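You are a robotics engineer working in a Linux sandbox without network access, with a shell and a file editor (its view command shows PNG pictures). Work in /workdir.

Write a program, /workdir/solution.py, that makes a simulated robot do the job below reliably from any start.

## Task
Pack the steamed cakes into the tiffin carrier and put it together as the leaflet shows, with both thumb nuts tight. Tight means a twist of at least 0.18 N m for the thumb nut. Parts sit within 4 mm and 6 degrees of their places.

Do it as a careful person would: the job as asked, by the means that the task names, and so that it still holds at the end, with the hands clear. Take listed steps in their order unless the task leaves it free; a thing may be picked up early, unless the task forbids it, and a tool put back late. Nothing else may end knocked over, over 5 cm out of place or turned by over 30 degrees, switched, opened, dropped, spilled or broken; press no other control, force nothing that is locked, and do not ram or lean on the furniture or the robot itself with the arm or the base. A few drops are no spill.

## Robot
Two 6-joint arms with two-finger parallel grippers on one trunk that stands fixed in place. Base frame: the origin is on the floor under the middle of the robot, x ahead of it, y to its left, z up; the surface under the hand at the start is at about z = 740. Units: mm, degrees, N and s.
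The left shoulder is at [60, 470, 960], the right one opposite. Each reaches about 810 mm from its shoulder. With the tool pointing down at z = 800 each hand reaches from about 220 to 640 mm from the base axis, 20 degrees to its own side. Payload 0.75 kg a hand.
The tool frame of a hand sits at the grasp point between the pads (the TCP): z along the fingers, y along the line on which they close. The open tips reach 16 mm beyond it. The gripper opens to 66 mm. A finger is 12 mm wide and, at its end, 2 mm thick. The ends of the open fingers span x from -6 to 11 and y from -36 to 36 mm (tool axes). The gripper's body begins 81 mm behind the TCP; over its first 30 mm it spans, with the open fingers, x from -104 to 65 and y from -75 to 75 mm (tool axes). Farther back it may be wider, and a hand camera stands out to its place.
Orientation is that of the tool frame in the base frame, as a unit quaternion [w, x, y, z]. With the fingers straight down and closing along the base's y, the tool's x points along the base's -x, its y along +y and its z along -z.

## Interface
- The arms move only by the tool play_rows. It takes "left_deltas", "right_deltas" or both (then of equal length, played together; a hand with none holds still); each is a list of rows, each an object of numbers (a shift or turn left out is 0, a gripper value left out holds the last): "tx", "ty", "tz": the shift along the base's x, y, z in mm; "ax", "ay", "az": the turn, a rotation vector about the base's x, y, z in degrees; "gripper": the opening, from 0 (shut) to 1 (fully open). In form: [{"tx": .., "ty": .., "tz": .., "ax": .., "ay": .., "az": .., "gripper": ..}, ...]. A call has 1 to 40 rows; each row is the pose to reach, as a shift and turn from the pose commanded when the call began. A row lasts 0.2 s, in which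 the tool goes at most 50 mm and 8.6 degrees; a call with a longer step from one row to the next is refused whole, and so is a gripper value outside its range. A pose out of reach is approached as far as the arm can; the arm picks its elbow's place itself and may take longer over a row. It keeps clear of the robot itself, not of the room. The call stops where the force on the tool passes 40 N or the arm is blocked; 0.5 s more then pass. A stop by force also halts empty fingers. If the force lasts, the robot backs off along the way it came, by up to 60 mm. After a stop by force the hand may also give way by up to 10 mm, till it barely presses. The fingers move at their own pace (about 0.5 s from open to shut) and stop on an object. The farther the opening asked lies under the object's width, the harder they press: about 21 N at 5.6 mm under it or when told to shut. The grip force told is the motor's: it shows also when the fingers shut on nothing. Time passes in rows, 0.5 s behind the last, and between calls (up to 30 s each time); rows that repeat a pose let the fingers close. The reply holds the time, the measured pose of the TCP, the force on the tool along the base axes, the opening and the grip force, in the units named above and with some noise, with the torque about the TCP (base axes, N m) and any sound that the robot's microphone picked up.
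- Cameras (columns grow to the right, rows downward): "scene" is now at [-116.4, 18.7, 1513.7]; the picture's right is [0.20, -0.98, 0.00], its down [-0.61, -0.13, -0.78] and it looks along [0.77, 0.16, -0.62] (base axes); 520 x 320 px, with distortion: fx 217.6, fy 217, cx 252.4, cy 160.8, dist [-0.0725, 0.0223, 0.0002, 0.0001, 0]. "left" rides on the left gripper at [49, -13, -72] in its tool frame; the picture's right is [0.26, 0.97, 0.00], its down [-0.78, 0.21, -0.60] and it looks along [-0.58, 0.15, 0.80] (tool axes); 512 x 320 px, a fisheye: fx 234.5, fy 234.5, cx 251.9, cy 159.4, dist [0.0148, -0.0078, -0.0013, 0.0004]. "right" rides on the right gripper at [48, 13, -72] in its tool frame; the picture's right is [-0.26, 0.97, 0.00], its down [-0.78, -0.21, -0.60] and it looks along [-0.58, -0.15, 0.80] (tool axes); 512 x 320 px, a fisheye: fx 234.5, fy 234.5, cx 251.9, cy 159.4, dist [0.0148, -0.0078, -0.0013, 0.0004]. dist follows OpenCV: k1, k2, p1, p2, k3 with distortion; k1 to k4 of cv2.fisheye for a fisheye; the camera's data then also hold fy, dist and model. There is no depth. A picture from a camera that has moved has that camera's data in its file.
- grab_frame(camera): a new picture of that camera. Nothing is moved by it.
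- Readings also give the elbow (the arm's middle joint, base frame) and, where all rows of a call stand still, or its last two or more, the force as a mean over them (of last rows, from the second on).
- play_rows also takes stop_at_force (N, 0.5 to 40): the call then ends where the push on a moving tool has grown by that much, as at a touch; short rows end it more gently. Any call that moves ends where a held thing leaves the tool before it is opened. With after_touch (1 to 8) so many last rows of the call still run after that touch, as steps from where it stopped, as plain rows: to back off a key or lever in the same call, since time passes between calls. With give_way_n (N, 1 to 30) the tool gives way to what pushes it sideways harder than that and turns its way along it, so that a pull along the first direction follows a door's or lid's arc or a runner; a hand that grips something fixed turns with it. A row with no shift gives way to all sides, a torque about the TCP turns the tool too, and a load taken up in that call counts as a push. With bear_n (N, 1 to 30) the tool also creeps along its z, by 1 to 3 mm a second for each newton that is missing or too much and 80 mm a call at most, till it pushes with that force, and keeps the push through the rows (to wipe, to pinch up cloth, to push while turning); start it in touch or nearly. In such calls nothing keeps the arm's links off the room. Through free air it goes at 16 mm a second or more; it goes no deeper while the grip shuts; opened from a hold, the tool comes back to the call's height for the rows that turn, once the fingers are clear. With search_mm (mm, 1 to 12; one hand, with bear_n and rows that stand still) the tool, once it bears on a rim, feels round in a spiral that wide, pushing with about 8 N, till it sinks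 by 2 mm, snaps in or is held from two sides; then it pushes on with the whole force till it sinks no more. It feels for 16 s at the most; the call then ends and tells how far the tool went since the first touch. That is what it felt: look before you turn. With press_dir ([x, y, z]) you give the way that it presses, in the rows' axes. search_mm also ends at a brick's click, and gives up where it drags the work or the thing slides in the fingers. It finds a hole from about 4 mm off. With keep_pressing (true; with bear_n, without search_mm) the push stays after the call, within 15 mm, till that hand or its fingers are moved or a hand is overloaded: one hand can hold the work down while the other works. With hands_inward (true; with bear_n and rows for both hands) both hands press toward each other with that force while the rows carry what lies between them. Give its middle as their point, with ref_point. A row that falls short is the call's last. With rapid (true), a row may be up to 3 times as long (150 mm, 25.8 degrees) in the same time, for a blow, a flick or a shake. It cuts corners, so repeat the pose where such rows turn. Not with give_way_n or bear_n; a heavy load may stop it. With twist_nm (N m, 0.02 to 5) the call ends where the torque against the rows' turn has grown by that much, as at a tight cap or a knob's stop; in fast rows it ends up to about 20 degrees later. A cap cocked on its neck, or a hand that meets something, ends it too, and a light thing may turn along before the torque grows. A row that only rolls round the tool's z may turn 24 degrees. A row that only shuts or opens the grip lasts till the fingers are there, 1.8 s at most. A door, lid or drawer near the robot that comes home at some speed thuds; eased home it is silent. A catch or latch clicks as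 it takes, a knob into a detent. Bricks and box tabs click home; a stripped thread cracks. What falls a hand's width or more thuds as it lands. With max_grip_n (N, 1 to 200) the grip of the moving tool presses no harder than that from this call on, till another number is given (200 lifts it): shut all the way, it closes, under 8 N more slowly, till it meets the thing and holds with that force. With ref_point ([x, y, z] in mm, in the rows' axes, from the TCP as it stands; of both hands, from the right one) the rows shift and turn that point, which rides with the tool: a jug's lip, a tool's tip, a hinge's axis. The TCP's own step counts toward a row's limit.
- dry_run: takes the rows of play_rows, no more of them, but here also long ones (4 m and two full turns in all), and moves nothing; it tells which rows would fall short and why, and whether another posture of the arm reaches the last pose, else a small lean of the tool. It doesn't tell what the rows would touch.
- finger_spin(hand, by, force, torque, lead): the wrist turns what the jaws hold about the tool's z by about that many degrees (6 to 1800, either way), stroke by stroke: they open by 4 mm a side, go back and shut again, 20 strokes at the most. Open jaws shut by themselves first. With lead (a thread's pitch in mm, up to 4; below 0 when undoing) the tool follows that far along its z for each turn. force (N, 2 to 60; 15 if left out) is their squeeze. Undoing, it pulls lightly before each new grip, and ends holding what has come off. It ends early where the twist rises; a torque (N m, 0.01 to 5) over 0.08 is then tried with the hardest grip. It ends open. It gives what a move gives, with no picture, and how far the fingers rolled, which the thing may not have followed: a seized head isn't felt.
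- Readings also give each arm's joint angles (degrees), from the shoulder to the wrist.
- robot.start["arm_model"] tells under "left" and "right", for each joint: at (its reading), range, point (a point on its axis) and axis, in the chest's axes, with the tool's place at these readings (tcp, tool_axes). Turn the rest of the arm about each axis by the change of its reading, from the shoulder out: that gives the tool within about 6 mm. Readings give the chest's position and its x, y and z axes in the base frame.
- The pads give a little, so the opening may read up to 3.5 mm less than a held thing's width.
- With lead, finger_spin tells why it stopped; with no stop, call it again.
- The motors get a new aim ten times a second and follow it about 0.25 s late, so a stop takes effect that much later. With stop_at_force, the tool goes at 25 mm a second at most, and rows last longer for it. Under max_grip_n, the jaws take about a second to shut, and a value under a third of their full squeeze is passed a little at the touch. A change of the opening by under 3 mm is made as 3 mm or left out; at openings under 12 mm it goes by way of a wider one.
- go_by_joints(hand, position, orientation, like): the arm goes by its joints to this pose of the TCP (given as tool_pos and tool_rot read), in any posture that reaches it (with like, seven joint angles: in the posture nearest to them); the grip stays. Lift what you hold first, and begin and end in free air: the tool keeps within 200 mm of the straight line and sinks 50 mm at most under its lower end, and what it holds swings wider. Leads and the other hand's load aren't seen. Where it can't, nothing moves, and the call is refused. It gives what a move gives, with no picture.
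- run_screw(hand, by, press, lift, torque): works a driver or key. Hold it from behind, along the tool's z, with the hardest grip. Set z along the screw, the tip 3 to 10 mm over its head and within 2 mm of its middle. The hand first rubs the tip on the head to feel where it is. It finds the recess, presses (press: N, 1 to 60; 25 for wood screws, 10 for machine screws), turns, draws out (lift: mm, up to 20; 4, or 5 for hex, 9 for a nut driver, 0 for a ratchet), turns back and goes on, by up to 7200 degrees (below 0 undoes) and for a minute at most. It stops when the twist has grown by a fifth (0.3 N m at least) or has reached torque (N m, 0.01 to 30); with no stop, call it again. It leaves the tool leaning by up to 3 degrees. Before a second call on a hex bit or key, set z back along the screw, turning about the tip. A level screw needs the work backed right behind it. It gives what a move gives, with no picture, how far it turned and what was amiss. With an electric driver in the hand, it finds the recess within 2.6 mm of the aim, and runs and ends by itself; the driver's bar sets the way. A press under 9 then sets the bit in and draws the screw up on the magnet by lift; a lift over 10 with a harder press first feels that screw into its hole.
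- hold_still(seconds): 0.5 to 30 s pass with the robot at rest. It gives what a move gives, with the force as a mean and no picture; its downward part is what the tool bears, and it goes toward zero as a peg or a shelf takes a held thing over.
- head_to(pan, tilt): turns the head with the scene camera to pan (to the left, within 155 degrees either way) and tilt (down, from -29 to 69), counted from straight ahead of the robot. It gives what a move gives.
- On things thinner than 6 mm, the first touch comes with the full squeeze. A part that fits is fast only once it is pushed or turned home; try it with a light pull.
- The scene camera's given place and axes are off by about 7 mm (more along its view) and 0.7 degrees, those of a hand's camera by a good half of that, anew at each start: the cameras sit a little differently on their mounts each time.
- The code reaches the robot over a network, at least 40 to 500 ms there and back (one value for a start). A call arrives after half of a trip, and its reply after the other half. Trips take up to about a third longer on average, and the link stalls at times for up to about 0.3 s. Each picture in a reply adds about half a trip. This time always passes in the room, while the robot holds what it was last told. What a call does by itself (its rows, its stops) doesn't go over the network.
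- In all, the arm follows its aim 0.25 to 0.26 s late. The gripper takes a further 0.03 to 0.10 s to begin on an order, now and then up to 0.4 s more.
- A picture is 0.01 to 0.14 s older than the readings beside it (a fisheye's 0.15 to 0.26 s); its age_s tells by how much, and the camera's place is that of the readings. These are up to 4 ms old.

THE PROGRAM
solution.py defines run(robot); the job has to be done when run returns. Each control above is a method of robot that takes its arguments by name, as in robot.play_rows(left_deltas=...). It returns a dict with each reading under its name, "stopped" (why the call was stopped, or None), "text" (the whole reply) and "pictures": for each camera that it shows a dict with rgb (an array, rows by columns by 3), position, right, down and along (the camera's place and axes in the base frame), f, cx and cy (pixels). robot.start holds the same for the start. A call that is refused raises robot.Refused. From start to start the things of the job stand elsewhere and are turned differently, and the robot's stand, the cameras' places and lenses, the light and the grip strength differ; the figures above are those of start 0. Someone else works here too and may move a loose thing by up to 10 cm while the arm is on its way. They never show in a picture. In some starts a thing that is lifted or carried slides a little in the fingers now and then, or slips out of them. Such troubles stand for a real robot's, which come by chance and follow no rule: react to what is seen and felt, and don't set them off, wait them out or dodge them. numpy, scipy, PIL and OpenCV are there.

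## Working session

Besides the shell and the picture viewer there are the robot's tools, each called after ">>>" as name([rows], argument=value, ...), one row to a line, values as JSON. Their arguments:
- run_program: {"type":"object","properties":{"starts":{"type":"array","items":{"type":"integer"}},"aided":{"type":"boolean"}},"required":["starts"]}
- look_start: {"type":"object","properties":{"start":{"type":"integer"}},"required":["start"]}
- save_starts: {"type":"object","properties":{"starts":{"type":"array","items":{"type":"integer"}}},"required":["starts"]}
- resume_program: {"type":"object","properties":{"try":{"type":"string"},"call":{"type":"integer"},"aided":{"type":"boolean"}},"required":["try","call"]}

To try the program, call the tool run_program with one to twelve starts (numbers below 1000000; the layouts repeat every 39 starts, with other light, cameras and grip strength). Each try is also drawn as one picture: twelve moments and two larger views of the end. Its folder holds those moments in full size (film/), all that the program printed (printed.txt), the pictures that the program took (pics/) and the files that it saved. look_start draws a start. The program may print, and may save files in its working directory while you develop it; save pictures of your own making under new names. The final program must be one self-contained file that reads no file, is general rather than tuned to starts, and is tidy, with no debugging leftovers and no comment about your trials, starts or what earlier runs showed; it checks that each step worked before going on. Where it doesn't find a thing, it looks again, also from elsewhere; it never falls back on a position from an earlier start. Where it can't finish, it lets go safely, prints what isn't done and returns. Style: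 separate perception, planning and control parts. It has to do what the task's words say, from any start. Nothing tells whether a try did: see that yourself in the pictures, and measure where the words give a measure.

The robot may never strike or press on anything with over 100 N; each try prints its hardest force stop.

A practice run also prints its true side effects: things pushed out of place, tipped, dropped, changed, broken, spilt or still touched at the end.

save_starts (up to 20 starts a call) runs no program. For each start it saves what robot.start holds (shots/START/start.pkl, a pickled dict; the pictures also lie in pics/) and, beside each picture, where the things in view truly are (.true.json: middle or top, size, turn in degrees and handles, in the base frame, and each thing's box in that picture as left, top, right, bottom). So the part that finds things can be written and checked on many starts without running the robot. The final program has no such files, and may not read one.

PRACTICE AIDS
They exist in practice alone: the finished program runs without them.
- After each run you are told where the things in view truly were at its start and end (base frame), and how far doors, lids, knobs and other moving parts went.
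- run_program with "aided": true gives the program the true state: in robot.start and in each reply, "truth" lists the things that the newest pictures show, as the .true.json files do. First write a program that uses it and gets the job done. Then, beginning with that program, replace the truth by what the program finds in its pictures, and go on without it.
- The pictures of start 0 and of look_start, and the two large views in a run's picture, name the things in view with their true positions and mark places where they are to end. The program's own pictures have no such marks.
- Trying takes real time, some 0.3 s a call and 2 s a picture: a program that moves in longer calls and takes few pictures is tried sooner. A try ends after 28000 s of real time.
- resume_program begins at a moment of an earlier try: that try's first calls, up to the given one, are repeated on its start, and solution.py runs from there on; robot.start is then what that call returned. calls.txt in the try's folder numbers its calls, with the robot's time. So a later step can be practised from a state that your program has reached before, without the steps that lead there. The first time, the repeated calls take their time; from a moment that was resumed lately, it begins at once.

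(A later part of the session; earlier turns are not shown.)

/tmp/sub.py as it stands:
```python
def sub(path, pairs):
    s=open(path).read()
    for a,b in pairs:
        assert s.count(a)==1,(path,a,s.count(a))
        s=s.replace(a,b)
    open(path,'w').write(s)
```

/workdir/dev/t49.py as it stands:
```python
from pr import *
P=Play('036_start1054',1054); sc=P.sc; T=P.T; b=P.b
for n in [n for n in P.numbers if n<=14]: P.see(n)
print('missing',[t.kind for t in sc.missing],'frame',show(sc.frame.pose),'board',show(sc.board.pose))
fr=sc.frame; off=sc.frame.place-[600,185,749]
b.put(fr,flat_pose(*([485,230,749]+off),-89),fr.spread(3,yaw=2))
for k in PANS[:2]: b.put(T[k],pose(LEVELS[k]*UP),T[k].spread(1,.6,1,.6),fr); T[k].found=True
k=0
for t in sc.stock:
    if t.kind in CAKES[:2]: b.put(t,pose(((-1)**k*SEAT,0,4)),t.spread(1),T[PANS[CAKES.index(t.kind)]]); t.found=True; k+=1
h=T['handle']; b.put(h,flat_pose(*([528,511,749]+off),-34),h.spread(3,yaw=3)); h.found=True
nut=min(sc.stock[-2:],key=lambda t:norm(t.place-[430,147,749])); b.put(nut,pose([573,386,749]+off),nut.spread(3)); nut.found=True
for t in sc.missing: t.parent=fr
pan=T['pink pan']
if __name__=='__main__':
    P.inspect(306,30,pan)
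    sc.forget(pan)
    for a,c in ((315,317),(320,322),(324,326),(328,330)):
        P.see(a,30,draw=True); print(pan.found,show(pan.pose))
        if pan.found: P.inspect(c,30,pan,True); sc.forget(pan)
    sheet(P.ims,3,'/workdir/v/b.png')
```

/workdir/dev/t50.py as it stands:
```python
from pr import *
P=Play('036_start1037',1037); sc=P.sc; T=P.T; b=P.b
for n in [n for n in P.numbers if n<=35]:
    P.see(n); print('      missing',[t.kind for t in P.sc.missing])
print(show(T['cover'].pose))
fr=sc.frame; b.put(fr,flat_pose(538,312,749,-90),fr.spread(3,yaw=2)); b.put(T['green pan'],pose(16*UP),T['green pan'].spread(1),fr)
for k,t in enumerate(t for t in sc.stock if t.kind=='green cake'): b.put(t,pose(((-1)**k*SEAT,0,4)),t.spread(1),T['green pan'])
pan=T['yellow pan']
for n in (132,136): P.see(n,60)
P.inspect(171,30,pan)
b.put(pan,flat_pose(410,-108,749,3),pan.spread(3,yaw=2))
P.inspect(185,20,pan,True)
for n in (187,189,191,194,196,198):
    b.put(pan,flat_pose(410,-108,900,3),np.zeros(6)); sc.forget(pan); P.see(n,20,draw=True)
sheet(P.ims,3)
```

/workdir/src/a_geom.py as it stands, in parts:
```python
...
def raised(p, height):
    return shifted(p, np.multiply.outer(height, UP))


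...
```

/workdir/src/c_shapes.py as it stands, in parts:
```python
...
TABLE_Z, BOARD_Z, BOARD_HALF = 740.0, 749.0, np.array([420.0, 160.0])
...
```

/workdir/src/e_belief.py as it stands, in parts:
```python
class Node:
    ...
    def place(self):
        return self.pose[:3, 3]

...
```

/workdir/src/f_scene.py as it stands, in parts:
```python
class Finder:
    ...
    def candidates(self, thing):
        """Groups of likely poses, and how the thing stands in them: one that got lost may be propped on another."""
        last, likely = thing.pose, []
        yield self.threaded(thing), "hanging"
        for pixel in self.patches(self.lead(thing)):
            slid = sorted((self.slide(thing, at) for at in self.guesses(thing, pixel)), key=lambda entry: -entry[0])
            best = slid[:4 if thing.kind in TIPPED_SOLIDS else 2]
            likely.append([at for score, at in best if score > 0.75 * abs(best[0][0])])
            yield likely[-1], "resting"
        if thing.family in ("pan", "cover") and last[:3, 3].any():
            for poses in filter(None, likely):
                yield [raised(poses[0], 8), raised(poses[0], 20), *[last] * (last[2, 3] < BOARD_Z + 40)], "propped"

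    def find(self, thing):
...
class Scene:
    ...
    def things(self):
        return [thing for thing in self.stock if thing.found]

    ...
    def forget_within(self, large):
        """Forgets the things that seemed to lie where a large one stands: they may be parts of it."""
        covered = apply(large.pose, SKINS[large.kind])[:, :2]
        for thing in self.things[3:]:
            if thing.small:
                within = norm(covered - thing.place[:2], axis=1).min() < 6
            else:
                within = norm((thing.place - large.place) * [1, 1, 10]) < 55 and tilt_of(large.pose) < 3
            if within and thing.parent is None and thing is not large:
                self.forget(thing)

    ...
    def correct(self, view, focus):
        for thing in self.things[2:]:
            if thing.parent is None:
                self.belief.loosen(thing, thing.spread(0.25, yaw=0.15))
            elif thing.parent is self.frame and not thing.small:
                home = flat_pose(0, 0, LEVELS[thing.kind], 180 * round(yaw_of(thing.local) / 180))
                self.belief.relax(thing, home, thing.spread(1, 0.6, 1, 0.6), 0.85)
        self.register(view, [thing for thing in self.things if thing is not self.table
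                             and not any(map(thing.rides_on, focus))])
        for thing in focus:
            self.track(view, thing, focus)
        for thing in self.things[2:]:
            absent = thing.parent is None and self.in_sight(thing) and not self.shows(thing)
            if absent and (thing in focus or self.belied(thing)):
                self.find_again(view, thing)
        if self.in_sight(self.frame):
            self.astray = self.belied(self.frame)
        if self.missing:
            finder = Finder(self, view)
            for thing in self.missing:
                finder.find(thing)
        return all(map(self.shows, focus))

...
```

```bash
cd /workdir; python3 - <<'E'
import sys; sys.path.insert(0,'/tmp')
from sub import sub
sub('/workdir/src/f_scene.py',[
('''        last, likely = thing.pose, []
''','''        lost, likely = thing.place.any(), []
'''),
('''        if thing.family in ("pan", "cover") and last[:3, 3].any():
            for poses in filter(None, likely):
                yield [raised(poses[0], 8), raised(poses[0], 20), *[last] * (last[2, 3] < BOARD_Z + 40)], "propped"
''','''        if lost and thing.family in ("pan", "cover"):
            for poses in filter(None, likely):
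                yield [raised(at, height) for at in poses for height in (6, 18)], "propped"
'''),
('''        for thing in self.things[3:]:
''','''        for thing in self.things[2:]:
''')])
E
cd dev; sed -i 's/^P=Play/_v=Finder.vet\ndef vet(self,t,at,st):\n    r=_v(self,t,at,st)\n    if st=="propped": r[1].set(r[1].x); print("      propped",t.kind,show(at),"->",show(t.pose),r[1].support(t),round(r[0])); r[1].undo()\n    return r\nFinder.vet=vet\nP=Play/' t49.py t50.py
(OMP_NUM_THREADS=1 python3 t49.py > /tmp/t49.txt 2>&1 &); OMP_NUM_THREADS=1 python3 t50.py 2>&1 | cut -c1-200|tail -n +12; sleep 3; cut -c1-200 /tmp/t49.txt | tail -n +12
```

```text
      propped yellow pan [740.6 198.4 746. ] yaw -20.0 tilt 0.0 -> [739.  196.4 746.1] yaw -21.4 tilt 11.3 (np.int64(389), np.float64(0.2750642673521851)) 0
      propped yellow pan [740.6 198.4 758. ] yaw -20.0 tilt 0.0 -> [731.6 192.4 751.4] yaw -21.7 tilt 9.9 (np.int64(389), np.float64(0.2570694087403599)) 0
      propped yellow pan [740.6 198.4 746. ] yaw -10.0 tilt 0.0 -> [736.7 202.3 747.4] yaw -3.7 tilt 18.2 (np.int64(369), np.float64(0.3035230352303523)) 0
      propped yellow pan [740.6 198.4 758. ] yaw -10.0 tilt 0.0 -> [734.9 203.9 753.8] yaw 2.5 tilt 12.2 (np.int64(430), np.float64(0.3325581395348837)) 0
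      propped yellow pan [ 568.3 -119.3  755. ] yaw -60.0 tilt 0.0 -> [ 570.8 -126.2  758.4] yaw -60.0 tilt 1.9 (np.int64(82), np.float64(0.7560975609756098)) 0
      propped yellow pan [ 568.3 -119.3  767. ] yaw -60.0 tilt 0.0 -> [ 566.8 -122.1  765.9] yaw -60.0 tilt 1.8 (np.int64(78), np.float64(0.7692307692307693)) 0
      propped yellow pan [ 562.3 -119.3  755. ] yaw -70.0 tilt 0.0 -> [ 568.7 -124.6  760. ] yaw -66.0 tilt 3.6 (np.int64(93), np.float64(0.6881720430107527)) 0
      propped yellow pan [ 562.3 -119.3  767. ] yaw -70.0 tilt 0.0 -> [ 564.3 -120.4  767.1] yaw -67.5 tilt 3.5 (np.int64(88), np.float64(0.6818181818181818)) 0
  [3] t=0 look 3.1s 
     FOUND green pan [579.6 303.7 749. ] yaw -90.6 tilt 0.0 
     FOUND green cake [376.4 493.4 749. ] yaw 0.0 tilt 0.0 
      missing ['yellow pan', 'brown cake', 'pink cake']
  [6] t=0 look 0.7s 
     FOUND pink cake [531.3 514.8 749. ] yaw 0.0 tilt 0.0 
      missing ['yellow pan', 'brown cake']
  [8] t=0 look 1.2s 
     FOUND yellow pan [ 578.6 -134.   749. ] yaw -90.0 tilt 0.0 
      missing ['brown cake']
  [11] t=0 look 0.2s 
      missing ['brown cake']
  [13] t=0 look 0.4s 
      missing ['brown cake']
  [16] t=0 look 0.4s 
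      missing ['brown cake']
  [18] t=0 look 0.9s 
      missing ['brown cake']
  [22] t=0 look 0.3s 
      missing ['brown cake']
  [25] t=0 look 0.9s 
      missing ['brown cake']
  [27] t=0 look 0.9s 
      missing ['brown cake']
  [30] t=0 look 0.2s 
      missing ['brown cake']
  [32] t=0 look 0.4s 
     FOUND brown cake [631.1 513.8 757.8] yaw 103.2 tilt 79.6 
      missing []
  [35] t=0 look 0.1s 
      missing []
[ 421.2 -133.7  749. ] yaw -90.0 tilt 0.0
  [132] t=0 look 0.2s 
  [136] t=0 look 0.1s 
  [171] t=0 look 0.2s yellow pan 577 0.93 ; 
   inspect 171 True [ 579.2 -133.3  749. ] yaw -89.8 tilt 0.0 (np.int64(577), np.float64(0.9272097053726169))
      propped yellow pan [407.1 -96.2 755. ] yaw -160.0 tilt 0.0 -> [ 414.3 -105.1  759.4] yaw -175.6 tilt 11.7 (np.int64(619), np.float64(0.48303715670436187)) 0
      propped yellow pan [407.1 -96.2 767. ] yaw -160.0 tilt 0.0 -> [ 414.  -105.7  761.6] yaw -175.7 tilt 13.0 (np.int64(624), np.float64(0.48878205128205127)) 0
      propped yellow pan [407.1 -96.2 755. ] yaw -170.0 tilt 0.0 -> [ 413.4 -107.5  767.5] yaw -176.5 tilt 16.7 (np.int64(626), np.float64(0.7875399361022364)) 65024
      propped yellow pan [407.1 -96.2 767. ] yaw -170.0 tilt 0.0 -> [ 413.4 -107.5  767.7] yaw -176.6 tilt 16.8 (np.int64(625), np.float64(0.7824)) 64842
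  [185] t=0 look 2.4s yellow pan inf 1.00 ; 
     FOUND yellow pan [ 413.4 -107.5  767.5] yaw -176.5 tilt 16.7 
   inspect 185 True [ 413.4 -107.5  767.5] yaw -176.5 tilt 16.7 (inf, 1)
      propped yellow pan [ 412.4 -100.1  755. ] yaw -170.0 tilt 0.0 -> [ 413.4 -107.4  767.5] yaw -176.9 tilt 16.7 (np.int64(562), np.float64(0.8398576512455516)) 29950
      propped yellow pan [ 412.4 -100.1  767. ] yaw -170.0 tilt 0.0 -> [ 413.3 -107.4  767.8] yaw -176.9 tilt 16.8 (np.int64(556), np.float64(0.8399280575539568)) 29660
      propped yellow pan [ 412.4 -100.1  755. ] yaw -160.0 tilt 0.0 -> [ 413.4 -107.4  767.5] yaw -176.8 tilt 16.8 (np.int64(555), np.float64(0.8306306306306306)) 29813
      propped yellow pan [ 412.4 -100.1  767. ] yaw -160.0 tilt 0.0 -> [ 413.3 -107.4  767.7] yaw -176.8 tilt 16.8 (np.int64(558), np.float64(0.8351254480286738)) 29614
  [187] t=0 look 1.4s BAD [('cover', 284, 0.44)]
     FOUND yellow pan [ 413.4 -107.4  767.5] yaw -176.9 tilt 16.7 
      propped pink pan [ 409.2 -100.3  755. ] yaw -170.0 tilt 0.0 -> [ 413.7 -107.6  767.2] yaw -176.6 tilt 16.7 (np.int64(600), np.float64(0.8133333333333334)) 0
      propped pink pan [ 409.2 -100.3  767. ] yaw -170.0 tilt 0.0 -> [ 413.7 -107.6  767.5] yaw -176.6 tilt 16.8 (np.int64(600), np.float64(0.815)) 0
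      propped pink pan [409.2 -94.3 755. ] yaw -160.0 tilt 0.0 -> [ 413.7 -107.5  767.2] yaw -176.6 tilt 16.7 (np.int64(600), np.float64(0.815)) 0
      propped pink pan [409.2 -94.3 767. ] yaw -160.0 tilt 0.0 -> [ 413.7 -107.6  767.4] yaw -176.6 tilt 16.7 (np.int64(599), np.float64(0.8096828046744574)) 0
      propped yellow pan [ 409.2 -100.3  755. ] yaw -170.0 tilt 0.0 -> [ 413.7 -107.6  767.2] yaw -176.6 tilt 16.7 (np.int64(601), np.float64(0.870216306156406)) 34069
      propped yellow pan [ 409.2 -100.3  767. ] yaw -170.0 tilt 0.0 -> [ 413.7 -107.6  767.4] yaw -176.6 tilt 16.8 (np.int64(601), np.float64(0.8668885191347754)) 34371
      propped yellow pan [409.2 -94.3 755. ] yaw -160.0 tilt 0.0 -> [ 413.7 -107.5  767.3] yaw -176.6 tilt 16.7 (np.int64(600), np.float64(0.875)) 34451
      propped yellow pan [409.2 -94.3 767. ] yaw -160.0 tilt 0.0 -> [ 413.7 -107.6  767.5] yaw -176.6 tilt 16.8 (np.int64(597), np.float64(0.8760469011725294)) 34305
  [189] t=0 look 2.3s BAD [('cover', 199, 0.43), ('pink pan', 47, 0.26)]
     FOUND yellow pan [ 413.7 -107.5  767.3] yaw -176.6 tilt 16.7 
      propped yellow pan [ 415.5 -101.8  755. ] yaw -180.0 tilt 0.0 -> [ 413.5 -107.4  767.3] yaw -176.6 tilt 16.5 (np.int64(574), np.float64(0.9198606271777003)) 33718
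      propped yellow pan [ 415.5 -101.8  767. ] yaw -180.0 tilt 0.0 -> [ 413.5 -107.5  767.6] yaw -176.6 tilt 16.6 (np.int64(572), np.float64(0.9213286713286714)) 33824
      propped yellow pan [ 415.5 -101.8  755. ] yaw -170.0 tilt 0.0 -> [ 413.5 -107.4  767.3] yaw -176.6 tilt 16.5 (np.int64(570), np.float64(0.9192982456140351)) 33705
      propped yellow pan [ 415.5 -101.8  767. ] yaw -170.0 tilt 0.0 -> [ 413.5 -107.5  767.6] yaw -176.6 tilt 16.5 (np.int64(572), np.float64(0.9213286713286714)) 33819
  [191] t=0 look 1.5s BAD [('cover', 249, 0.39), ('pink cake', 15, 0.07)]
     FOUND yellow pan [ 413.5 -107.5  767.6] yaw -176.6 tilt 16.6 
      propped pink pan [405.3 -98.1 755. ] yaw -180.0 tilt 0.0 -> [ 413.6 -107.4  766.8] yaw -176.1 tilt 16.5 (np.int64(263), np.float64(0.8060836501901141)) 0
      propped pink pan [405.3 -98.1 767. ] yaw -180.0 tilt 0.0 -> [ 413.5 -107.6  767.2] yaw -176.0 tilt 16.4 (np.int64(266), np.float64(0.8120300751879699)) 0
      propped pink pan [405.3 -98.1 755. ] yaw -170.0 tilt 0.0 -> [ 413.6 -107.4  766.9] yaw -175.9 tilt 16.4 (np.int64(267), np.float64(0.8127340823970037)) 0
      propped pink pan [405.3 -98.1 767. ] yaw -170.0 tilt 0.0 -> [ 413.5 -107.5  767. ] yaw -175.9 tilt 16.4 (np.int64(264), np.float64(0.8106060606060606)) 0
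      propped yellow pan [405.3 -86.1 755. ] yaw -140.0 tilt 0.0 -> [408.2 -85.9 755.6] yaw -137.6 tilt 8.4 (np.int64(244), np.float64(0.5081967213114754)) 0
      propped yellow pan [405.3 -86.1 767. ] yaw -140.0 tilt 0.0 -> [405.7 -90.  763.5] yaw -132.8 tilt 7.6 (np.int64(254), np.float64(0.43700787401574803)) 0
      propped yellow pan [405.3 -92.1 755. ] yaw -60.0 tilt 0.0 -> [ 412.6 -101.6  758.1] yaw -65.0 tilt 15.2 (np.int64(245), np.float64(0.5102040816326531)) 0
      propped yellow pan [405.3 -92.1 767. ] yaw -60.0 tilt 0.0 -> [ 412.8 -104.6  763. ] yaw -67.4 tilt 15.7 (np.int64(237), np.float64(0.5063291139240507)) 0
  [194] t=0 look 2.3s BAD [('pink pan', 45, 0.29)]
      propped cover [ 439.2 -104.7  755. ] yaw -180.0 tilt 0.0 -> [ 427.8 -105.5  770.7] yaw -176.1 tilt 27.5 (np.int64(191), np.float64(0.6492146596858639)) 0
      propped cover [ 439.2 -104.7  767. ] yaw -180.0 tilt 0.0 -> [ 430.9 -105.9  773.6] yaw -178.7 tilt 16.7 (np.int64(182), np.float64(0.41208791208791207)) 0
      propped cover [ 439.2 -110.7  755. ] yaw -10.0 tilt 0.0 -> [ 428.1 -105.6  770.4] yaw 3.2 tilt 27.6 (np.int64(194), np.float64(0.6082474226804123)) 0
      propped cover [ 439.2 -110.7  767. ] yaw -10.0 tilt 0.0 -> [ 426.2 -116.7  774.1] yaw 6.8 tilt 18.9 (np.int64(171), np.float64(0.45614035087719296)) 0
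      propped yellow pan [ 426.9 -114.3  755. ] yaw -50.0 tilt 0.0 -> [ 424.2 -113.3  754.1] yaw -47.8 tilt 8.4 (np.int64(454), np.float64(0.29515418502202645)) 0
      propped yellow pan [ 426.9 -114.3  767. ] yaw -50.0 tilt 0.0 -> [ 421.5 -108.1  759.9] yaw -47.1 tilt 5.5 (np.int64(472), np.float64(0.3644067796610169)) 0
      propped yellow pan [ 426.9 -114.3  755. ] yaw -170.0 tilt 0.0 -> [ 416.4 -108.1  764. ] yaw -175.0 tilt 14.7 (np.int64(432), np.float64(0.8680555555555556)) 24810
      propped yellow pan [ 426.9 -114.3  767. ] yaw -170.0 tilt 0.0 -> [ 413.7 -107.4  767.5] yaw -177.0 tilt 17.0 (np.int64(429), np.float64(0.958041958041958)) 27470
  [196] t=0 look 2.2s BAD [('cover', 159, 0.18)]
     FOUND yellow pan [ 413.7 -107.4  767.5] yaw -177.0 tilt 17.0 
      propped yellow pan [734.  159.5 746. ] yaw -120.0 tilt 0.0 -> [728.6 175.6 759.5] yaw -111.6 tilt 15.2 (np.int64(297), np.float64(0.2727272727272727)) 0
      propped yellow pan [734.  159.5 758. ] yaw -120.0 tilt 0.0 -> [724.4 169.8 765.5] yaw -106.0 tilt 14.8 (np.int64(305), np.float64(0.31475409836065577)) 0
      propped yellow pan [734.  159.5 746. ] yaw -130.0 tilt 0.0 -> [730.1 156.4 742.5] yaw -115.3 tilt 5.1 (np.int64(232), np.float64(0.2672413793103448)) 0
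      propped yellow pan [734.  159.5 758. ] yaw -130.0 tilt 0.0 -> [740.  158.2 760.6] yaw -116.6 tilt 15.1 (np.int64(252), np.float64(0.25)) 0
  [198] t=0 look 1.0s 
      propped yellow pan [797.3 209.4 758. ] yaw -130.0 tilt 0.0 -> [794.1 195.5 756.1] yaw -132.2 tilt 4.5 (np.int64(431), np.float64(0.2482598607888631)) 0
      propped yellow pan [797.3 203.4 746. ] yaw -120.0 tilt 0.0 -> [798.1 195.8 752.7] yaw -126.6 tilt 9.2 (np.int64(438), np.float64(0.2853881278538813)) 0
      propped yellow pan [797.3 203.4 758. ] yaw -120.0 tilt 0.0 -> [798.2 195.3 757.8] yaw -126.1 tilt 11.0 (np.int64(460), np.float64(0.27608695652173915)) 0
      propped yellow pan [435.8 406.3 755. ] yaw -150.0 tilt 0.0 -> [437.5 403.  750.6] yaw -151.7 tilt 0.4 (np.int64(401), np.float64(0.7980049875311721)) 0
      propped yellow pan [435.8 406.3 767. ] yaw -150.0 tilt 0.0 -> [437.6 402.5 751.3] yaw -151.5 tilt 0.5 (np.int64(401), np.float64(0.7930174563591023)) 0
      propped yellow pan [435.8 406.3 755. ] yaw -140.0 tilt 0.0 -> [437.4 403.  750.6] yaw -151.5 tilt 0.5 (np.int64(398), np.float64(0.8115577889447236)) 0
      propped yellow pan [435.8 406.3 767. ] yaw -140.0 tilt 0.0 -> [437.5 402.4 751.4] yaw -151.4 tilt 0.7 (np.int64(400), np.float64(0.79)) 0
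  [3] t=0 look 3.8s 
     FOUND green pan [621.1 400.4 749. ] yaw -89.9 tilt 0.0 
     FOUND pink pan [437.4 404.1 749. ] yaw -151.9 tilt 0.0 
     FOUND brown cake [518.3 601.2 752.5] yaw 58.7 tilt 21.2 
     FOUND pink cake [594.3 540.1 749. ] yaw 0.0 tilt 0.0 
  [6] t=0 look 0.2s 
  [8] t=0 look 0.7s 
     FOUND yellow pan [621.6 -35.7 749. ] yaw -89.8 tilt 0.0 
  [11] t=0 look 0.3s 
  [13] t=0 look 0.2s 
missing ['green cake'] frame [595.3 182.6 749. ] yaw -89.9 tilt 0.0 board [540.6 182.5 749. ] yaw -90.0 tilt 0.0
  [306] t=0 look 0.3s pink pan 788 0.87 ; 
   inspect 306 True [437.  406.1 749. ] yaw -152.5 tilt 0.0 (np.int64(788), np.float64(0.8730964467005076))
      propped pink pan [475.2 461.7 755. ] yaw -140.0 tilt 0.0 -> [475.5 458.3 756.2] yaw -140.2 tilt 5.1 (np.int64(626), np.float64(0.9233226837060703)) 34291
      propped pink pan [475.2 461.7 767. ] yaw -140.0 tilt 0.0 -> [475.5 458.1 756.5] yaw -140.1 tilt 4.9 (np.int64(630), np.float64(0.9174603174603174)) 34140
      propped pink pan [475.2 461.7 755. ] yaw -130.0 tilt 0.0 -> [475.5 458.3 756.2] yaw -140.1 tilt 5.0 (np.int64(627), np.float64(0.9202551834130781)) 34222
      propped pink pan [475.2 461.7 767. ] yaw -130.0 tilt 0.0 -> [475.5 458.  756.6] yaw -140.1 tilt 4.9 (np.int64(629), np.float64(0.9205087440381559)) 34179
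  [315] t=0 look 2.8s BAD [('handle', 241, 0.29)]
     FOUND pink pan [475.5 458.3 756.2] yaw -140.2 tilt 5.1 
True [475.5 458.3 756.2] yaw -140.2 tilt 5.1
  [317] t=0 look 0.5s pink pan 676 0.89 ; BAD [('handle', 79, 0.33)]
   inspect 317 True [475.5 458.5 755.7] yaw -140.4 tilt 5.5 (np.int64(676), np.float64(0.8949704142011834))
  [320] t=0 look 1.2s BAD [('handle', 171, 0.35)]
     FOUND pink pan [475.3 457.7 749. ] yaw -140.0 tilt 0.0 
True [475.3 457.7 749. ] yaw -140.0 tilt 0.0
      propped pink pan [473.  454.2 755. ] yaw -140.0 tilt 0.0 -> [475.4 458.  755.7] yaw -140.5 tilt 6.0 (np.int64(685), np.float64(0.8948905109489051)) 116702
      propped pink pan [473.  454.2 767. ] yaw -140.0 tilt 0.0 -> [475.4 458.  755.8] yaw -140.5 tilt 6.0 (np.int64(683), np.float64(0.8975109809663251)) 116907
      propped pink pan [467.  460.2 755. ] yaw -130.0 tilt 0.0 -> [475.4 458.1 755.7] yaw -140.5 tilt 6.0 (np.int64(684), np.float64(0.8947368421052632)) 116642
      propped pink pan [467.  460.2 767. ] yaw -130.0 tilt 0.0 -> [475.4 458.1 755.7] yaw -140.5 tilt 5.9 (np.int64(683), np.float64(0.8975109809663251)) 116884
  [322] t=0 look 2.3s pink pan inf 1.00 ; BAD [('handle', 82, 0.26)]
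     FOUND pink pan [475.4 458.  755.8] yaw -140.5 tilt 6.0 
   inspect 322 True [475.4 458.  755.8] yaw -140.5 tilt 6.0 (inf, 1)
  [324] t=0 look 1.0s BAD [('handle', 202, 0.39)]
     FOUND pink pan [475.  457.5 749. ] yaw -140.0 tilt 0.0 
True [475.  457.5 749. ] yaw -140.0 tilt 0.0
      propped pink pan [471.7 453.4 755. ] yaw -140.0 tilt 0.0 -> [475.2 457.9 755.7] yaw -140.6 tilt 6.0 (np.int64(680), np.float64(0.888235294117647)) 116471
      propped pink pan [471.7 453.4 767. ] yaw -140.0 tilt 0.0 -> [475.2 457.9 755.7] yaw -140.6 tilt 6.0 (np.int64(679), np.float64(0.8865979381443299)) 116380
      propped pink pan [465.7 465.4 755. ] yaw -120.0 tilt 0.0 -> [474.3 458.8 753.3] yaw -137.9 tilt 1.4 (np.int64(661), np.float64(0.5340393343419062)) 0
      propped pink pan [465.7 465.4 767. ] yaw -120.0 tilt 0.0 -> [475.1 458.1 755.5] yaw -139.9 tilt 4.9 (np.int64(696), np.float64(0.6810344827586207)) 99519
  [326] t=0 look 2.2s pink pan inf 1.00 ; BAD [('handle', 81, 0.31)]
     FOUND pink pan [475.2 457.9 755.7] yaw -140.6 tilt 6.0 
   inspect 326 True [475.2 457.9 755.7] yaw -140.6 tilt 6.0 (inf, 1)
  [328] t=0 look 0.9s BAD [('handle', 190, 0.4)]
     FOUND pink pan [474.5 457.5 749. ] yaw -140.3 tilt 0.0 
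True [474.5 457.5 749. ] yaw -140.3 tilt 0.0
      propped pink pan [470.1 456.2 755. ] yaw -140.0 tilt 0.0 -> [475.1 458.1 755.8] yaw -140.5 tilt 5.9 (np.int64(663), np.float64(0.9110105580693816)) 123763
      propped pink pan [470.1 456.2 767. ] yaw -140.0 tilt 0.0 -> [475.1 458.1 755.8] yaw -140.4 tilt 5.9 (np.int64(669), np.float64(0.9133034379671151)) 123632
      propped pink pan [470.1 462.2 755. ] yaw -130.0 tilt 0.0 -> [475.1 458.2 755.8] yaw -140.4 tilt 5.9 (np.int64(665), np.float64(0.9082706766917293)) 123372
      propped pink pan [470.1 462.2 767. ] yaw -130.0 tilt 0.0 -> [475.1 458.2 755.8] yaw -140.4 tilt 5.8 (np.int64(667), np.float64(0.9115442278860569)) 123634
  [330] t=0 look 1.8s pink pan inf 1.00 ; 
     FOUND pink pan [475.1 458.1 755.8] yaw -140.5 tilt 5.9 
   inspect 330 True [475.1 458.1 755.8] yaw -140.5 tilt 5.9 (inf, 1)
```

```bash
cd /workdir; wc -l src/*.py; cat src/f_scene.py
```

```text
   171 src/a_geom.py
   121 src/b_solids.py
    90 src/c_shapes.py
   223 src/d_view.py
   244 src/e_belief.py
   407 src/f_scene.py
   510 src/g_plan.py
   162 src/h_control.py
   589 src/i_skills.py
  2517 total


class Finder:
    """Finds things anywhere in one picture, among the colours that the known things do not explain."""

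    TELLS = {"frame": ["wood"], "cover": ["cover"], "handle": ["knob"], "nut": ["brass", "tipped brass"],
             **{kind: ["enamel"] for kind in PANS}, **{kind: [kind] for kind in CAKES}}
    # By family: the height of what shows best, its least area, and how far off its middle may seem.
    MARKS = {"frame": (BASE_TOP, 4000, 60), "pan": (PAN_HEIGHT, 2500, 36), "cover": (PLATE, 3000, 36),
             "handle": (55, 400, 18), "cake": (31, 120, 10), "nut": (10, 100, 8)}
    FLOORS = {"pan": (PLATE, 48), "cover": (PLATE, 80), "frame": (BASE_TOP, 85)}    # height and radius

    def __init__(self, scene, view):
        self.scene, self.view, self.eye = scene, view, view.pose[:3, 3]
        self.explain()

    def explain(self):
        """Works out how far off the known things are in each pixel, and how badly they suit its colour."""
        view, size = self.view, self.view.free.shape[::-1]
        pixels = view.grid[::2, ::2]
        depth, _, material = cast(self.scene.things, self.eye, view.rays(pixels.reshape(-1, 2) + 0.5))
        self.depth, material = (
            cv2.resize(np.float32(values).reshape(pixels.shape[:2]), size, interpolation=cv2.INTER_NEAREST)
            for values in (np.minimum(depth, 2000), material))
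        self.unexplained = np.full(view.free.shape, MISFIT, np.float32)
        for index in np.unique(material).astype(int):
            near = cv2.dilate(np.uint8(material == index), np.ones((3, 3), np.uint8)) > 0
            self.unexplained[near] = np.minimum(self.unexplained, view.misfit(index))[near]

    def patches(self, thing):
        """The middle pixels of the largest unexplained patches of the thing's colour."""
        misfit = np.min([self.view.misfit(MATERIAL[name]) for name in self.TELLS[thing.kind]], 0)
        mask = (misfit < 5) & (misfit < self.unexplained - 2) & (self.depth < 600) & self.view.shows(self.view.grid)
        mask = cv2.morphologyEx(np.uint8(mask), cv2.MORPH_OPEN, np.ones((3, 3)))
        count, labels, _, middles = cv2.connectedComponentsWithStats(mask)
        areas = np.bincount(labels.ravel(), (self.depth.ravel() / self.view.focal[0]) ** 2, count)
        least = self.MARKS[thing.family][1]
        return [middles[k] for k in np.argsort(-areas) if k and least < areas[k] < 22 * least][:4]

    def lead(self, thing):
        """What shows best of a thing and its riders."""
        broad = [rider for rider in self.scene.group(thing) if rider.family in ("pan", "cover")]
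        return max(broad, key=lambda rider: rider.place[2], default=thing)

    def guesses(self, thing, pixel):
        """Poses in which the thing could rest behind that pixel."""
        lead = self.lead(thing)
        mark = self.MARKS[lead.family][0] + lead.place[2] - thing.place[2]
        if not thing.small:
            x, y, _ = self.view.on_plane(pixel, BOARD_Z + mark)
            standing = [flat_pose(x, y, self.scene.ground([x, y, 0]), yaw) for yaw in range(-180, 0, 10)]
            lying = about(2, np.arange(0, 360, 10)) @ about(0, 92.5) if thing.family == "handle" else ()
            return standing + [self.rested(thing, rotation, pixel, mark) for rotation in lying]
        floors = list(self.floors(pixel, mark))
        near_step = floors or abs(self.scene.inset(self.view.on_plane(pixel, BOARD_Z + mark))) < 24
        tilts = {"cake": (80, 20), "nut": (90, 20, 48)}[thing.family][:3 if near_step else 1]
        turns = [np.eye(3), about(1, 180)] + [about(2, a) @ about(1, t) for t in tilts for a in range(0, 360, 30)]
        return [self.rested(thing, rotation, pixel, mark, max(floors, default=None)) for rotation in turns]

    def floors(self, pixel, mark):
        """The heights of the parts on which a small thing behind that pixel could lie."""
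        for other in self.scene.things:
            if other.family in self.FLOORS:
                height, radius = self.FLOORS[other.family]
                floor = other.place[2] + height
                if norm(self.view.on_plane(pixel, floor + mark)[:2] - other.place[:2]) < radius:
                    yield floor

    def rested(self, thing, rotation, pixel, mark, floor=None):
        """The thing so turned, resting on a floor or the ground, with the mark on its axis behind the pixel."""
        at = pose((0, 0, floor or BOARD_Z), rotation)
        for _ in range(3):
            at = shifted(at, self.view.on_plane(pixel, apply(at, mark * UP)[2]) - apply(at, mark * UP))
            points = apply(at, SKINS[thing.kind])
            at = raised(at, ((floor or self.scene.ground(points)) - points[:, 2]).max())
        return at

    def threaded(self, thing):
        """Poses in which a thing that was last over the rods could hang on them."""
        if not self.scene.on_rods(thing, 70):
            return []
        frame = self.scene.frame.pose
        x = np.sign(apply(inverse(frame), thing.place)[0]) * SPAN * thing.small
        caught = THREAD_END - (PAN_HEIGHT - PLATE) * (thing.family == "pan") + 10 * thing.small
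        return [frame @ pose((x, 0, z)) for z in (LEVELS[thing.kind], caught)]

    def surface(self, thing):
        """Points of the thing and its riders that face the camera, their materials, and the pixels each stands for."""
        outline = self.view.project(apply(thing.pose, SKINS[thing.kind][::7]))
        low, high = outline.min(0) - 2, outline.max(0) + 2
        step = np.sqrt(np.prod(high - low) / 600)
        rays = self.view.rays(np.stack(np.meshgrid(*map(np.arange, low, high, (step, step))), -1).reshape(-1, 2))
        depth, _, material = cast(self.scene.group(thing), self.eye, rays)
        hit = np.isfinite(depth)
        return self.eye + depth[hit, None] * rays[hit], material[hit], step ** 2

    def compare(self, points, materials):
        """For each point: whether it would show, its misfit, and by how much that is the better one."""
        pixels = self.view.project(points)
        shown = self.view.shows(pixels) & (norm(points - self.eye, axis=-1) < self.view.sample(pixels, self.depth) + 12)
        misfit = self.view.misfit_at(pixels, materials)
        return shown, misfit, shown * (self.view.sample(pixels, self.unexplained) - misfit)

    def slide(self, thing, at):
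        """The best pose beside a guess, and its score."""
        thing.local = at
        points, materials, area = self.surface(thing)
        reach = self.MARKS[thing.family][2]
        steps = np.linspace(-reach, reach, 7 if reach < 20 else 13)
        shifts = np.array(list(itertools.product(steps, steps, [0])))
        scores = area * self.compare(points + shifts[:, None], materials)[2].sum(1)
        return scores.max() * (1 if tilt_of(at) < 1 else 0.93), shifted(at, shifts[scores.argmax()])

    def proofs(self, thing):
        """The materials that have to show; pans differ only by the colour of their walls."""
        alike = thing.family == "pan" and sum(other.family == "pan" for other in self.scene.missing) > 1
        return [thing.kind] if alike else self.TELLS[self.lead(thing).kind]

    def vet(self, thing, at, stance):
        """Fits the thing from a guess; gives the fit, undone, and a score that is 0 if it does not convince."""
        loose, hanging, propped = tilt_of(at) > 1, stance == "hanging", stance == "propped"
        spread = thing.spread(3, 2, 10, 10) if loose else thing.spread(3 if thing.small else 6, yaw=5)
        spread = thing.spread(2, 4, 4, 2) if hanging else thing.spread(7, 6, 7, 7) if propped else spread
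        self.scene.belief.put(thing, at, spread)
        group = self.scene.group(thing)
        fit = Fit(self.scene.belief, self.view, self.scene.things + group, group).search().refine()
        count, share = fit.support(*group)
        points, materials, area = self.surface(thing)
        shown, misfit, gain = self.compare(points, materials)
        own = shown & np.isin(materials, [MATERIAL[name] for name in self.proofs(thing)])
        least_share, least_gain = (0.68, 2.5) if thing.small else (0.62 if propped else 0.55, 1.5)
        good = (count >= 14 and share > least_share and shown.mean() > (0.3 if hanging else 0.5)
                and area * own.sum() > 25 and np.median(misfit[own]) < 4 and gain[shown].mean() > least_gain
                and apply(inverse(self.scene.board.pose), thing.place)[1] < BOARD_HALF[1] + 35
                and (not propped or TABLE_Z - 5 < apply(thing.pose, SKINS[thing.kind])[:, 2].min() < BOARD_Z + 28))
        fit.undo()
        return (area * gain.sum() * (0.93 if loose else 1) * share ** 0.5 if good else 0), fit

    def candidates(self, thing):
        """Groups of likely poses, and how the thing stands in them: one that got lost may be propped on another."""
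        lost, likely = thing.place.any(), []
        yield self.threaded(thing), "hanging"
        for pixel in self.patches(self.lead(thing)):
            slid = sorted((self.slide(thing, at) for at in self.guesses(thing, pixel)), key=lambda entry: -entry[0])
            best = slid[:4 if thing.kind in TIPPED_SOLIDS else 2]
            likely.append([at for score, at in best if score > 0.75 * abs(best[0][0])])
            yield likely[-1], "resting"
        if lost and thing.family in ("pan", "cover"):
            for poses in filter(None, likely):
                yield [raised(at, height) for at in poses for height in (6, 18)], "propped"

    def find(self, thing):
        """Tells whether the thing, which is not among the known ones, was found."""
        last = thing.local
        for poses, stance in self.candidates(thing):
            vetted = (self.vet(thing, at, stance) for at in poses)
            score, fit = max(vetted, key=lambda entry: entry[0], default=(0, None))
            if score:
                fit.keep()
                self.scene.accept(thing)
                if not thing.small:
                    self.scene.forget_within(thing)
                self.explain()
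                return True
        thing.local = last
        return False


class Scene:
    """The things on the table, and the looks that keep their poses up to date."""

    KINDS = ("board", "table", "frame", "cover") + PANS + ("handle",) + 2 * CAKES + 2 * ("nut",)

    def __init__(self, rig):
        self.rig, self.belief = rig, rig.belief
        self.stock = [self.belief.add(Thing(kind), np.zeros(6)) for kind in self.KINDS]
        self.board, self.table, self.frame = self.stock[:3]
        self.table.parent = self.board
        self.gains, self.seen = {}, {}
        self.astray = False     # the carrier may have moved, and is to be looked at from above

    @property
    def things(self):
        return [thing for thing in self.stock if thing.found]

    @property
    def missing(self):
        return [thing for thing in self.stock if not thing.found and thing.parent is None]

    def group(self, thing):
        return [other for other in self.stock if other.rides_on(thing)]

    def accept(self, thing):
        for member in self.group(thing):
            member.found = True

    def forget(self, thing):
        self.belief.put(thing, thing.pose, np.zeros(6))
        for member in self.group(thing):
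            member.found = False

    def forget_within(self, large):
        """Forgets the things that seemed to lie where a large one stands: they may be parts of it."""
        covered = apply(large.pose, SKINS[large.kind])[:, :2]
        for thing in self.things[2:]:
            if thing.small:
                within = norm(covered - thing.place[:2], axis=1).min() < 6
            else:
                within = norm((thing.place - large.place) * [1, 1, 10]) < 55 and tilt_of(large.pose) < 3
            if within and thing.parent is None and thing is not large:
                self.forget(thing)

    def inset(self, points):
        """How far inside the board's outline the points lie."""
        return (BOARD_HALF - np.abs(apply(inverse(self.board.pose), points)[..., :2])).min(-1)

    def ground(self, points):
        return np.where(self.inset(points) > 0, BOARD_Z, TABLE_Z)

    def on_rods(self, thing, above=3):
        """Whether a part of the carrier is over its place, and at most that far above the tips of the rods."""
        x, y, z = apply(inverse(self.frame.pose), thing.place)
        over = thing.kind in LEVELS and np.hypot(abs(x) - SPAN * thing.small, y) < 12
        return over and BASE_TOP - 5 < z < ROD_TOP + above

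    def find_board(self, picture):
        """Finds the dark board on the wooden table in a picture of the scene camera."""
        view = View(picture, Node(camera_pose(picture)))
        edge = np.linspace(-0.95, 0.95, 20)
        border = np.array([p for s in SIDES for t in edge for p in ((t, s), (s, t))])
        rings = [np.c_[border * BOARD_HALF + (np.abs(border) == 1) * border * off, np.zeros(len(border))]
                 for off in (14, -10, -50)]
        middles = np.array(list(itertools.product(range(340, 660, 7), range(-150, 500, 7), [BOARD_Z])))
        best = (-np.inf, None)
        for yaw in NOMINAL_YAW + np.arange(-12, 13, 2):
            outside, inside, within = (view.sample(view.project(middles[:, None] + ring @ about(2, yaw).T), view.warmth)
                                       for ring in rings)
            scores = (np.clip(outside - inside, 0, 0.1) - np.clip(-within - 0.07, 0, 0.2)).mean(1)
            best = max(best, (scores.max(), flat_pose(*middles[scores.argmax()], yaw)), key=lambda entry: entry[0])
        if best[0] > 0.02:
            self.belief.put(self.board, best[1], self.board.spread(14, yaw=1.5))
            self.accept(self.board)
        return self.board.found

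    def find_mount(self, arm, picture):
        """Places a hand's camera on its mount by the outlines of the fingers."""
        arm.hand.solids = gripper_solids(arm.gap)
        Fit(self.belief, View(picture, arm.camera), [arm.hand], [arm.hand]).search().refine().keep()

    def hand_view(self, arm, picture=None):
        picture = picture or self.rig.picture(arm.name)
        arm.linkage.read = camera_pose(picture) @ inverse(arm.told_mount)
        view = View(picture, arm.camera)
        view.hide([apply(arm.pose, solid.samples[0]) for solid in gripper_solids(arm.gap)], 4)
        self.balance(view, arm.name)
        return view

    def balance(self, view, name):
        """Scales the colours so that the work board is of its usual grey."""
        pixels = view.grid[4::8, 4::8].reshape(-1, 2)
        pixels = pixels[view.shows(pixels)]
        material = cast(self.things, view.pose[:3, 3], view.rays(pixels))[2]
        colours = view.sample(pixels[material == MATERIAL["board"]], view.raw)
        colours = colours[np.ptp(colours, axis=1) < 0.3 * colours.max(1)]
        if len(colours) > 60:
            self.gains[name] = 80 / np.maximum(np.median(colours, 0), 20)
        view.image = view.raw * np.float32(self.gains.get(name, 0.8))

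    def look(self, arm, *focus, picture=None):
        """Corrects the belief by a picture of that hand; tells whether the things in focus showed."""
        return self.correct(self.hand_view(arm, picture), focus)

    def correct(self, view, focus):
        for thing in self.things[2:]:
            if thing.parent is None:
                self.belief.loosen(thing, thing.spread(0.25, yaw=0.15))
            elif thing.parent is self.frame and not thing.small:
                home = flat_pose(0, 0, LEVELS[thing.kind], 180 * round(yaw_of(thing.local) / 180))
                self.belief.relax(thing, home, thing.spread(1, 0.6, 1, 0.6), 0.85)
        self.register(view, [thing for thing in self.things if thing is not self.table
                             and not any(map(thing.rides_on, focus))])
        for thing in focus:
            self.track(view, thing, focus)
        for thing in self.things[2:]:
            absent = thing.parent is None and self.in_sight(thing) and not self.shows(thing)
            if absent and (thing in focus or self.belied(thing)):
                self.find_again(view, thing)
        if self.in_sight(self.frame):
            self.astray = self.belied(self.frame)
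        if self.missing:
            finder = Finder(self, view)
            for thing in self.missing:
                finder.find(thing)
        return all(map(self.shows, focus))

    def inspect(self, arm, thing):
        """A close look that also questions which way up a small thing lies; tells whether the thing showed."""
        view = self.hand_view(arm)
        shown = self.correct(view, [thing])
        unsteady = thing.small and (1 < tilt_of(thing.pose) < 172 or self.inset(thing.place) < 15)
        if thing.parent is None and (unsteady or thing.hold == "leg") and self.seen[thing][0] < np.inf:
            self.find_again(view, thing)
        oblique = abs(unit(thing.place - view.pose[:3, 3]) @ thing.pose[:3, 2]) < 0.97
        if thing.family == "nut" and abs(thing.pose[2, 2]) > 0.95 and oblique:
            top = apply(thing.pose, (NUT_HEIGHT + COLLAR * thing.held) * UP)
            self.question(view, thing, [pose(top, about(1, 180 * (thing.pose[2, 2] > 0)))], "hole")
        if thing.parent is None and thing.family in ("pan", "cover") and self.evidence(view, thing, "steel")[0] < 0.55:
            self.question(view, thing, thing.pose @ pose(rotation=about(2, np.arange(15, 180, 15))), "steel")
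        glimpsed = thing.family == "cake" and self.seen[thing][0] < 55     # too little to tell it from wood
        return (shown or self.shows(thing)) and not glimpsed

    def evidence(self, view, thing, material, at=None):
        """Fits the thing from its pose or another; gives the share of a material's edges that show, and the fit."""
        before = self.belief.saved()
        if at is not None:
            spread = thing.spread(1.5, 1.5, 2) if thing.held else thing.spread(3, yaw=6)
            self.belief.put(thing, thing.local @ inverse(thing.pose) @ at, spread, thing.parent)
        fit = Fit(self.belief, view, self.things, [thing]).search().refine()
        self.belief.restore(before)
        found = fit.found_along(material)
        return found.sum() / max(len(found), 15), fit

    def question(self, view, thing, rivals, material):
        """Takes on a rival pose if it suits the edges of a telling material better.

        The lugs tell how a round part is turned, and the hole which way up a nut stands.
        """
        share, fit = max((self.evidence(view, thing, material, at) for at in rivals), key=lambda entry: entry[0])
        if share > self.evidence(view, thing, material)[0] + 0.2 and fit.support(thing)[1] > 0.6:
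            fit.keep()
            self.seen[thing] = fit.support(thing)

    def register(self, view, firm):
        """Fits the camera to the things that are where they were."""
        self.seen = {}
        for _ in range(3):
            if not firm:
                return
            fit = self.fit_camera(view, firm)
            self.seen.update({thing: fit.support(thing) for thing in firm})
            good = [thing for thing in firm if self.seen[thing][1] >= 0.4]
            if all(thing in good or self.seen[thing][0] < 6 for thing in firm):
                fit.keep()
                return
            fit.undo()
            firm = good

    def fit_camera(self, view, firm):
        """Where most edges are missed, the hand may be farther from its readings than they allow for."""
        fit = Fit(self.belief, view, self.things, firm).search().refine()
        count, share = fit.support(*firm)
        if count > 150 and share < 0.5:
            fit.undo()
            self.belief.loosen(view.camera.parent, [3, 3, 3, 1, 1, 1])
            wider = Fit(self.belief, view, self.things, firm).search().refine()
            if wider.support(*firm)[1] > share + 0.15:
                return wider
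            fit.set(fit.x)
        return fit

    def track(self, view, thing, focus):
        """Fits one thing, with those that ride on it, near where it is thought to be."""
        group = [member for member in self.group(thing) if member is thing or member not in focus]
        easily_mistaken = thing.parent is self.frame if thing.family == "nut" else thing.small and bool(thing.parent)
        for wider in (0,) if easily_mistaken else (0, 1):
            before = self.belief.saved()
            self.belief.loosen(thing, wider * (thing.spread(5, 5, 8, 8) if thing.parent else thing.spread(8, yaw=6)))
            fit = Fit(self.belief, view, self.things, group)
            fit = fit.refine(slack=4) if thing.held and thing.family == "cake" else fit.search().refine()
            self.seen[thing] = fit.support(*group)
            cornered = fit.found_along("steel", "wood", "knob", "thread", "hole")
            if thing is self.frame and len(cornered) > 60 and cornered.mean() < 0.33:
                self.seen[thing] = self.seen[thing][0], cornered.mean()     # the round rims suit any turn
            if self.shows(thing):
                fit.keep()
                return
            self.belief.restore(before)
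            if not self.in_sight(thing):
                return

    def find_again(self, view, thing):
        """Looks all over the picture for a thing that is not where it was.

        If that fails it is left there, unless it is a loose part of which there is clearly no trace.
        """
        before, (count, share) = self.belief.saved(), self.seen.get(thing, (0, 0))
        self.forget(thing)
        if Finder(self, view).find(thing):
            self.seen[thing] = (np.inf, 1)
        elif thing.small or thing is self.frame or count < 100 or share > 0.1:
            self.belief.restore(before)
            self.accept(thing)

    def shows(self, thing):
        """Whether the last picture bore the thing out; a cake's outline is vague in the fingers and in a pan."""
        count, share = self.seen.get(thing, (0, 0))
        vague = thing.family == "cake" and thing.parent is not None
        return count >= 12 and share > (0.33 if vague else 0.4 if count > 150 and thing is self.frame else 0.5)

    def in_sight(self, thing):
        """Whether enough of the thing lay in the last picture to tell it from others."""
        return self.seen.get(thing, (0, 0))[0] > (80 if thing is self.frame else 20)

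    def belied(self, thing):
        """Whether the last picture should have shown the thing well, and did not."""
        count, share = self.seen.get(thing, (0, 0))
        return count > 30 and share < (0.3 if self.in_sight(thing) else 0.15)
```

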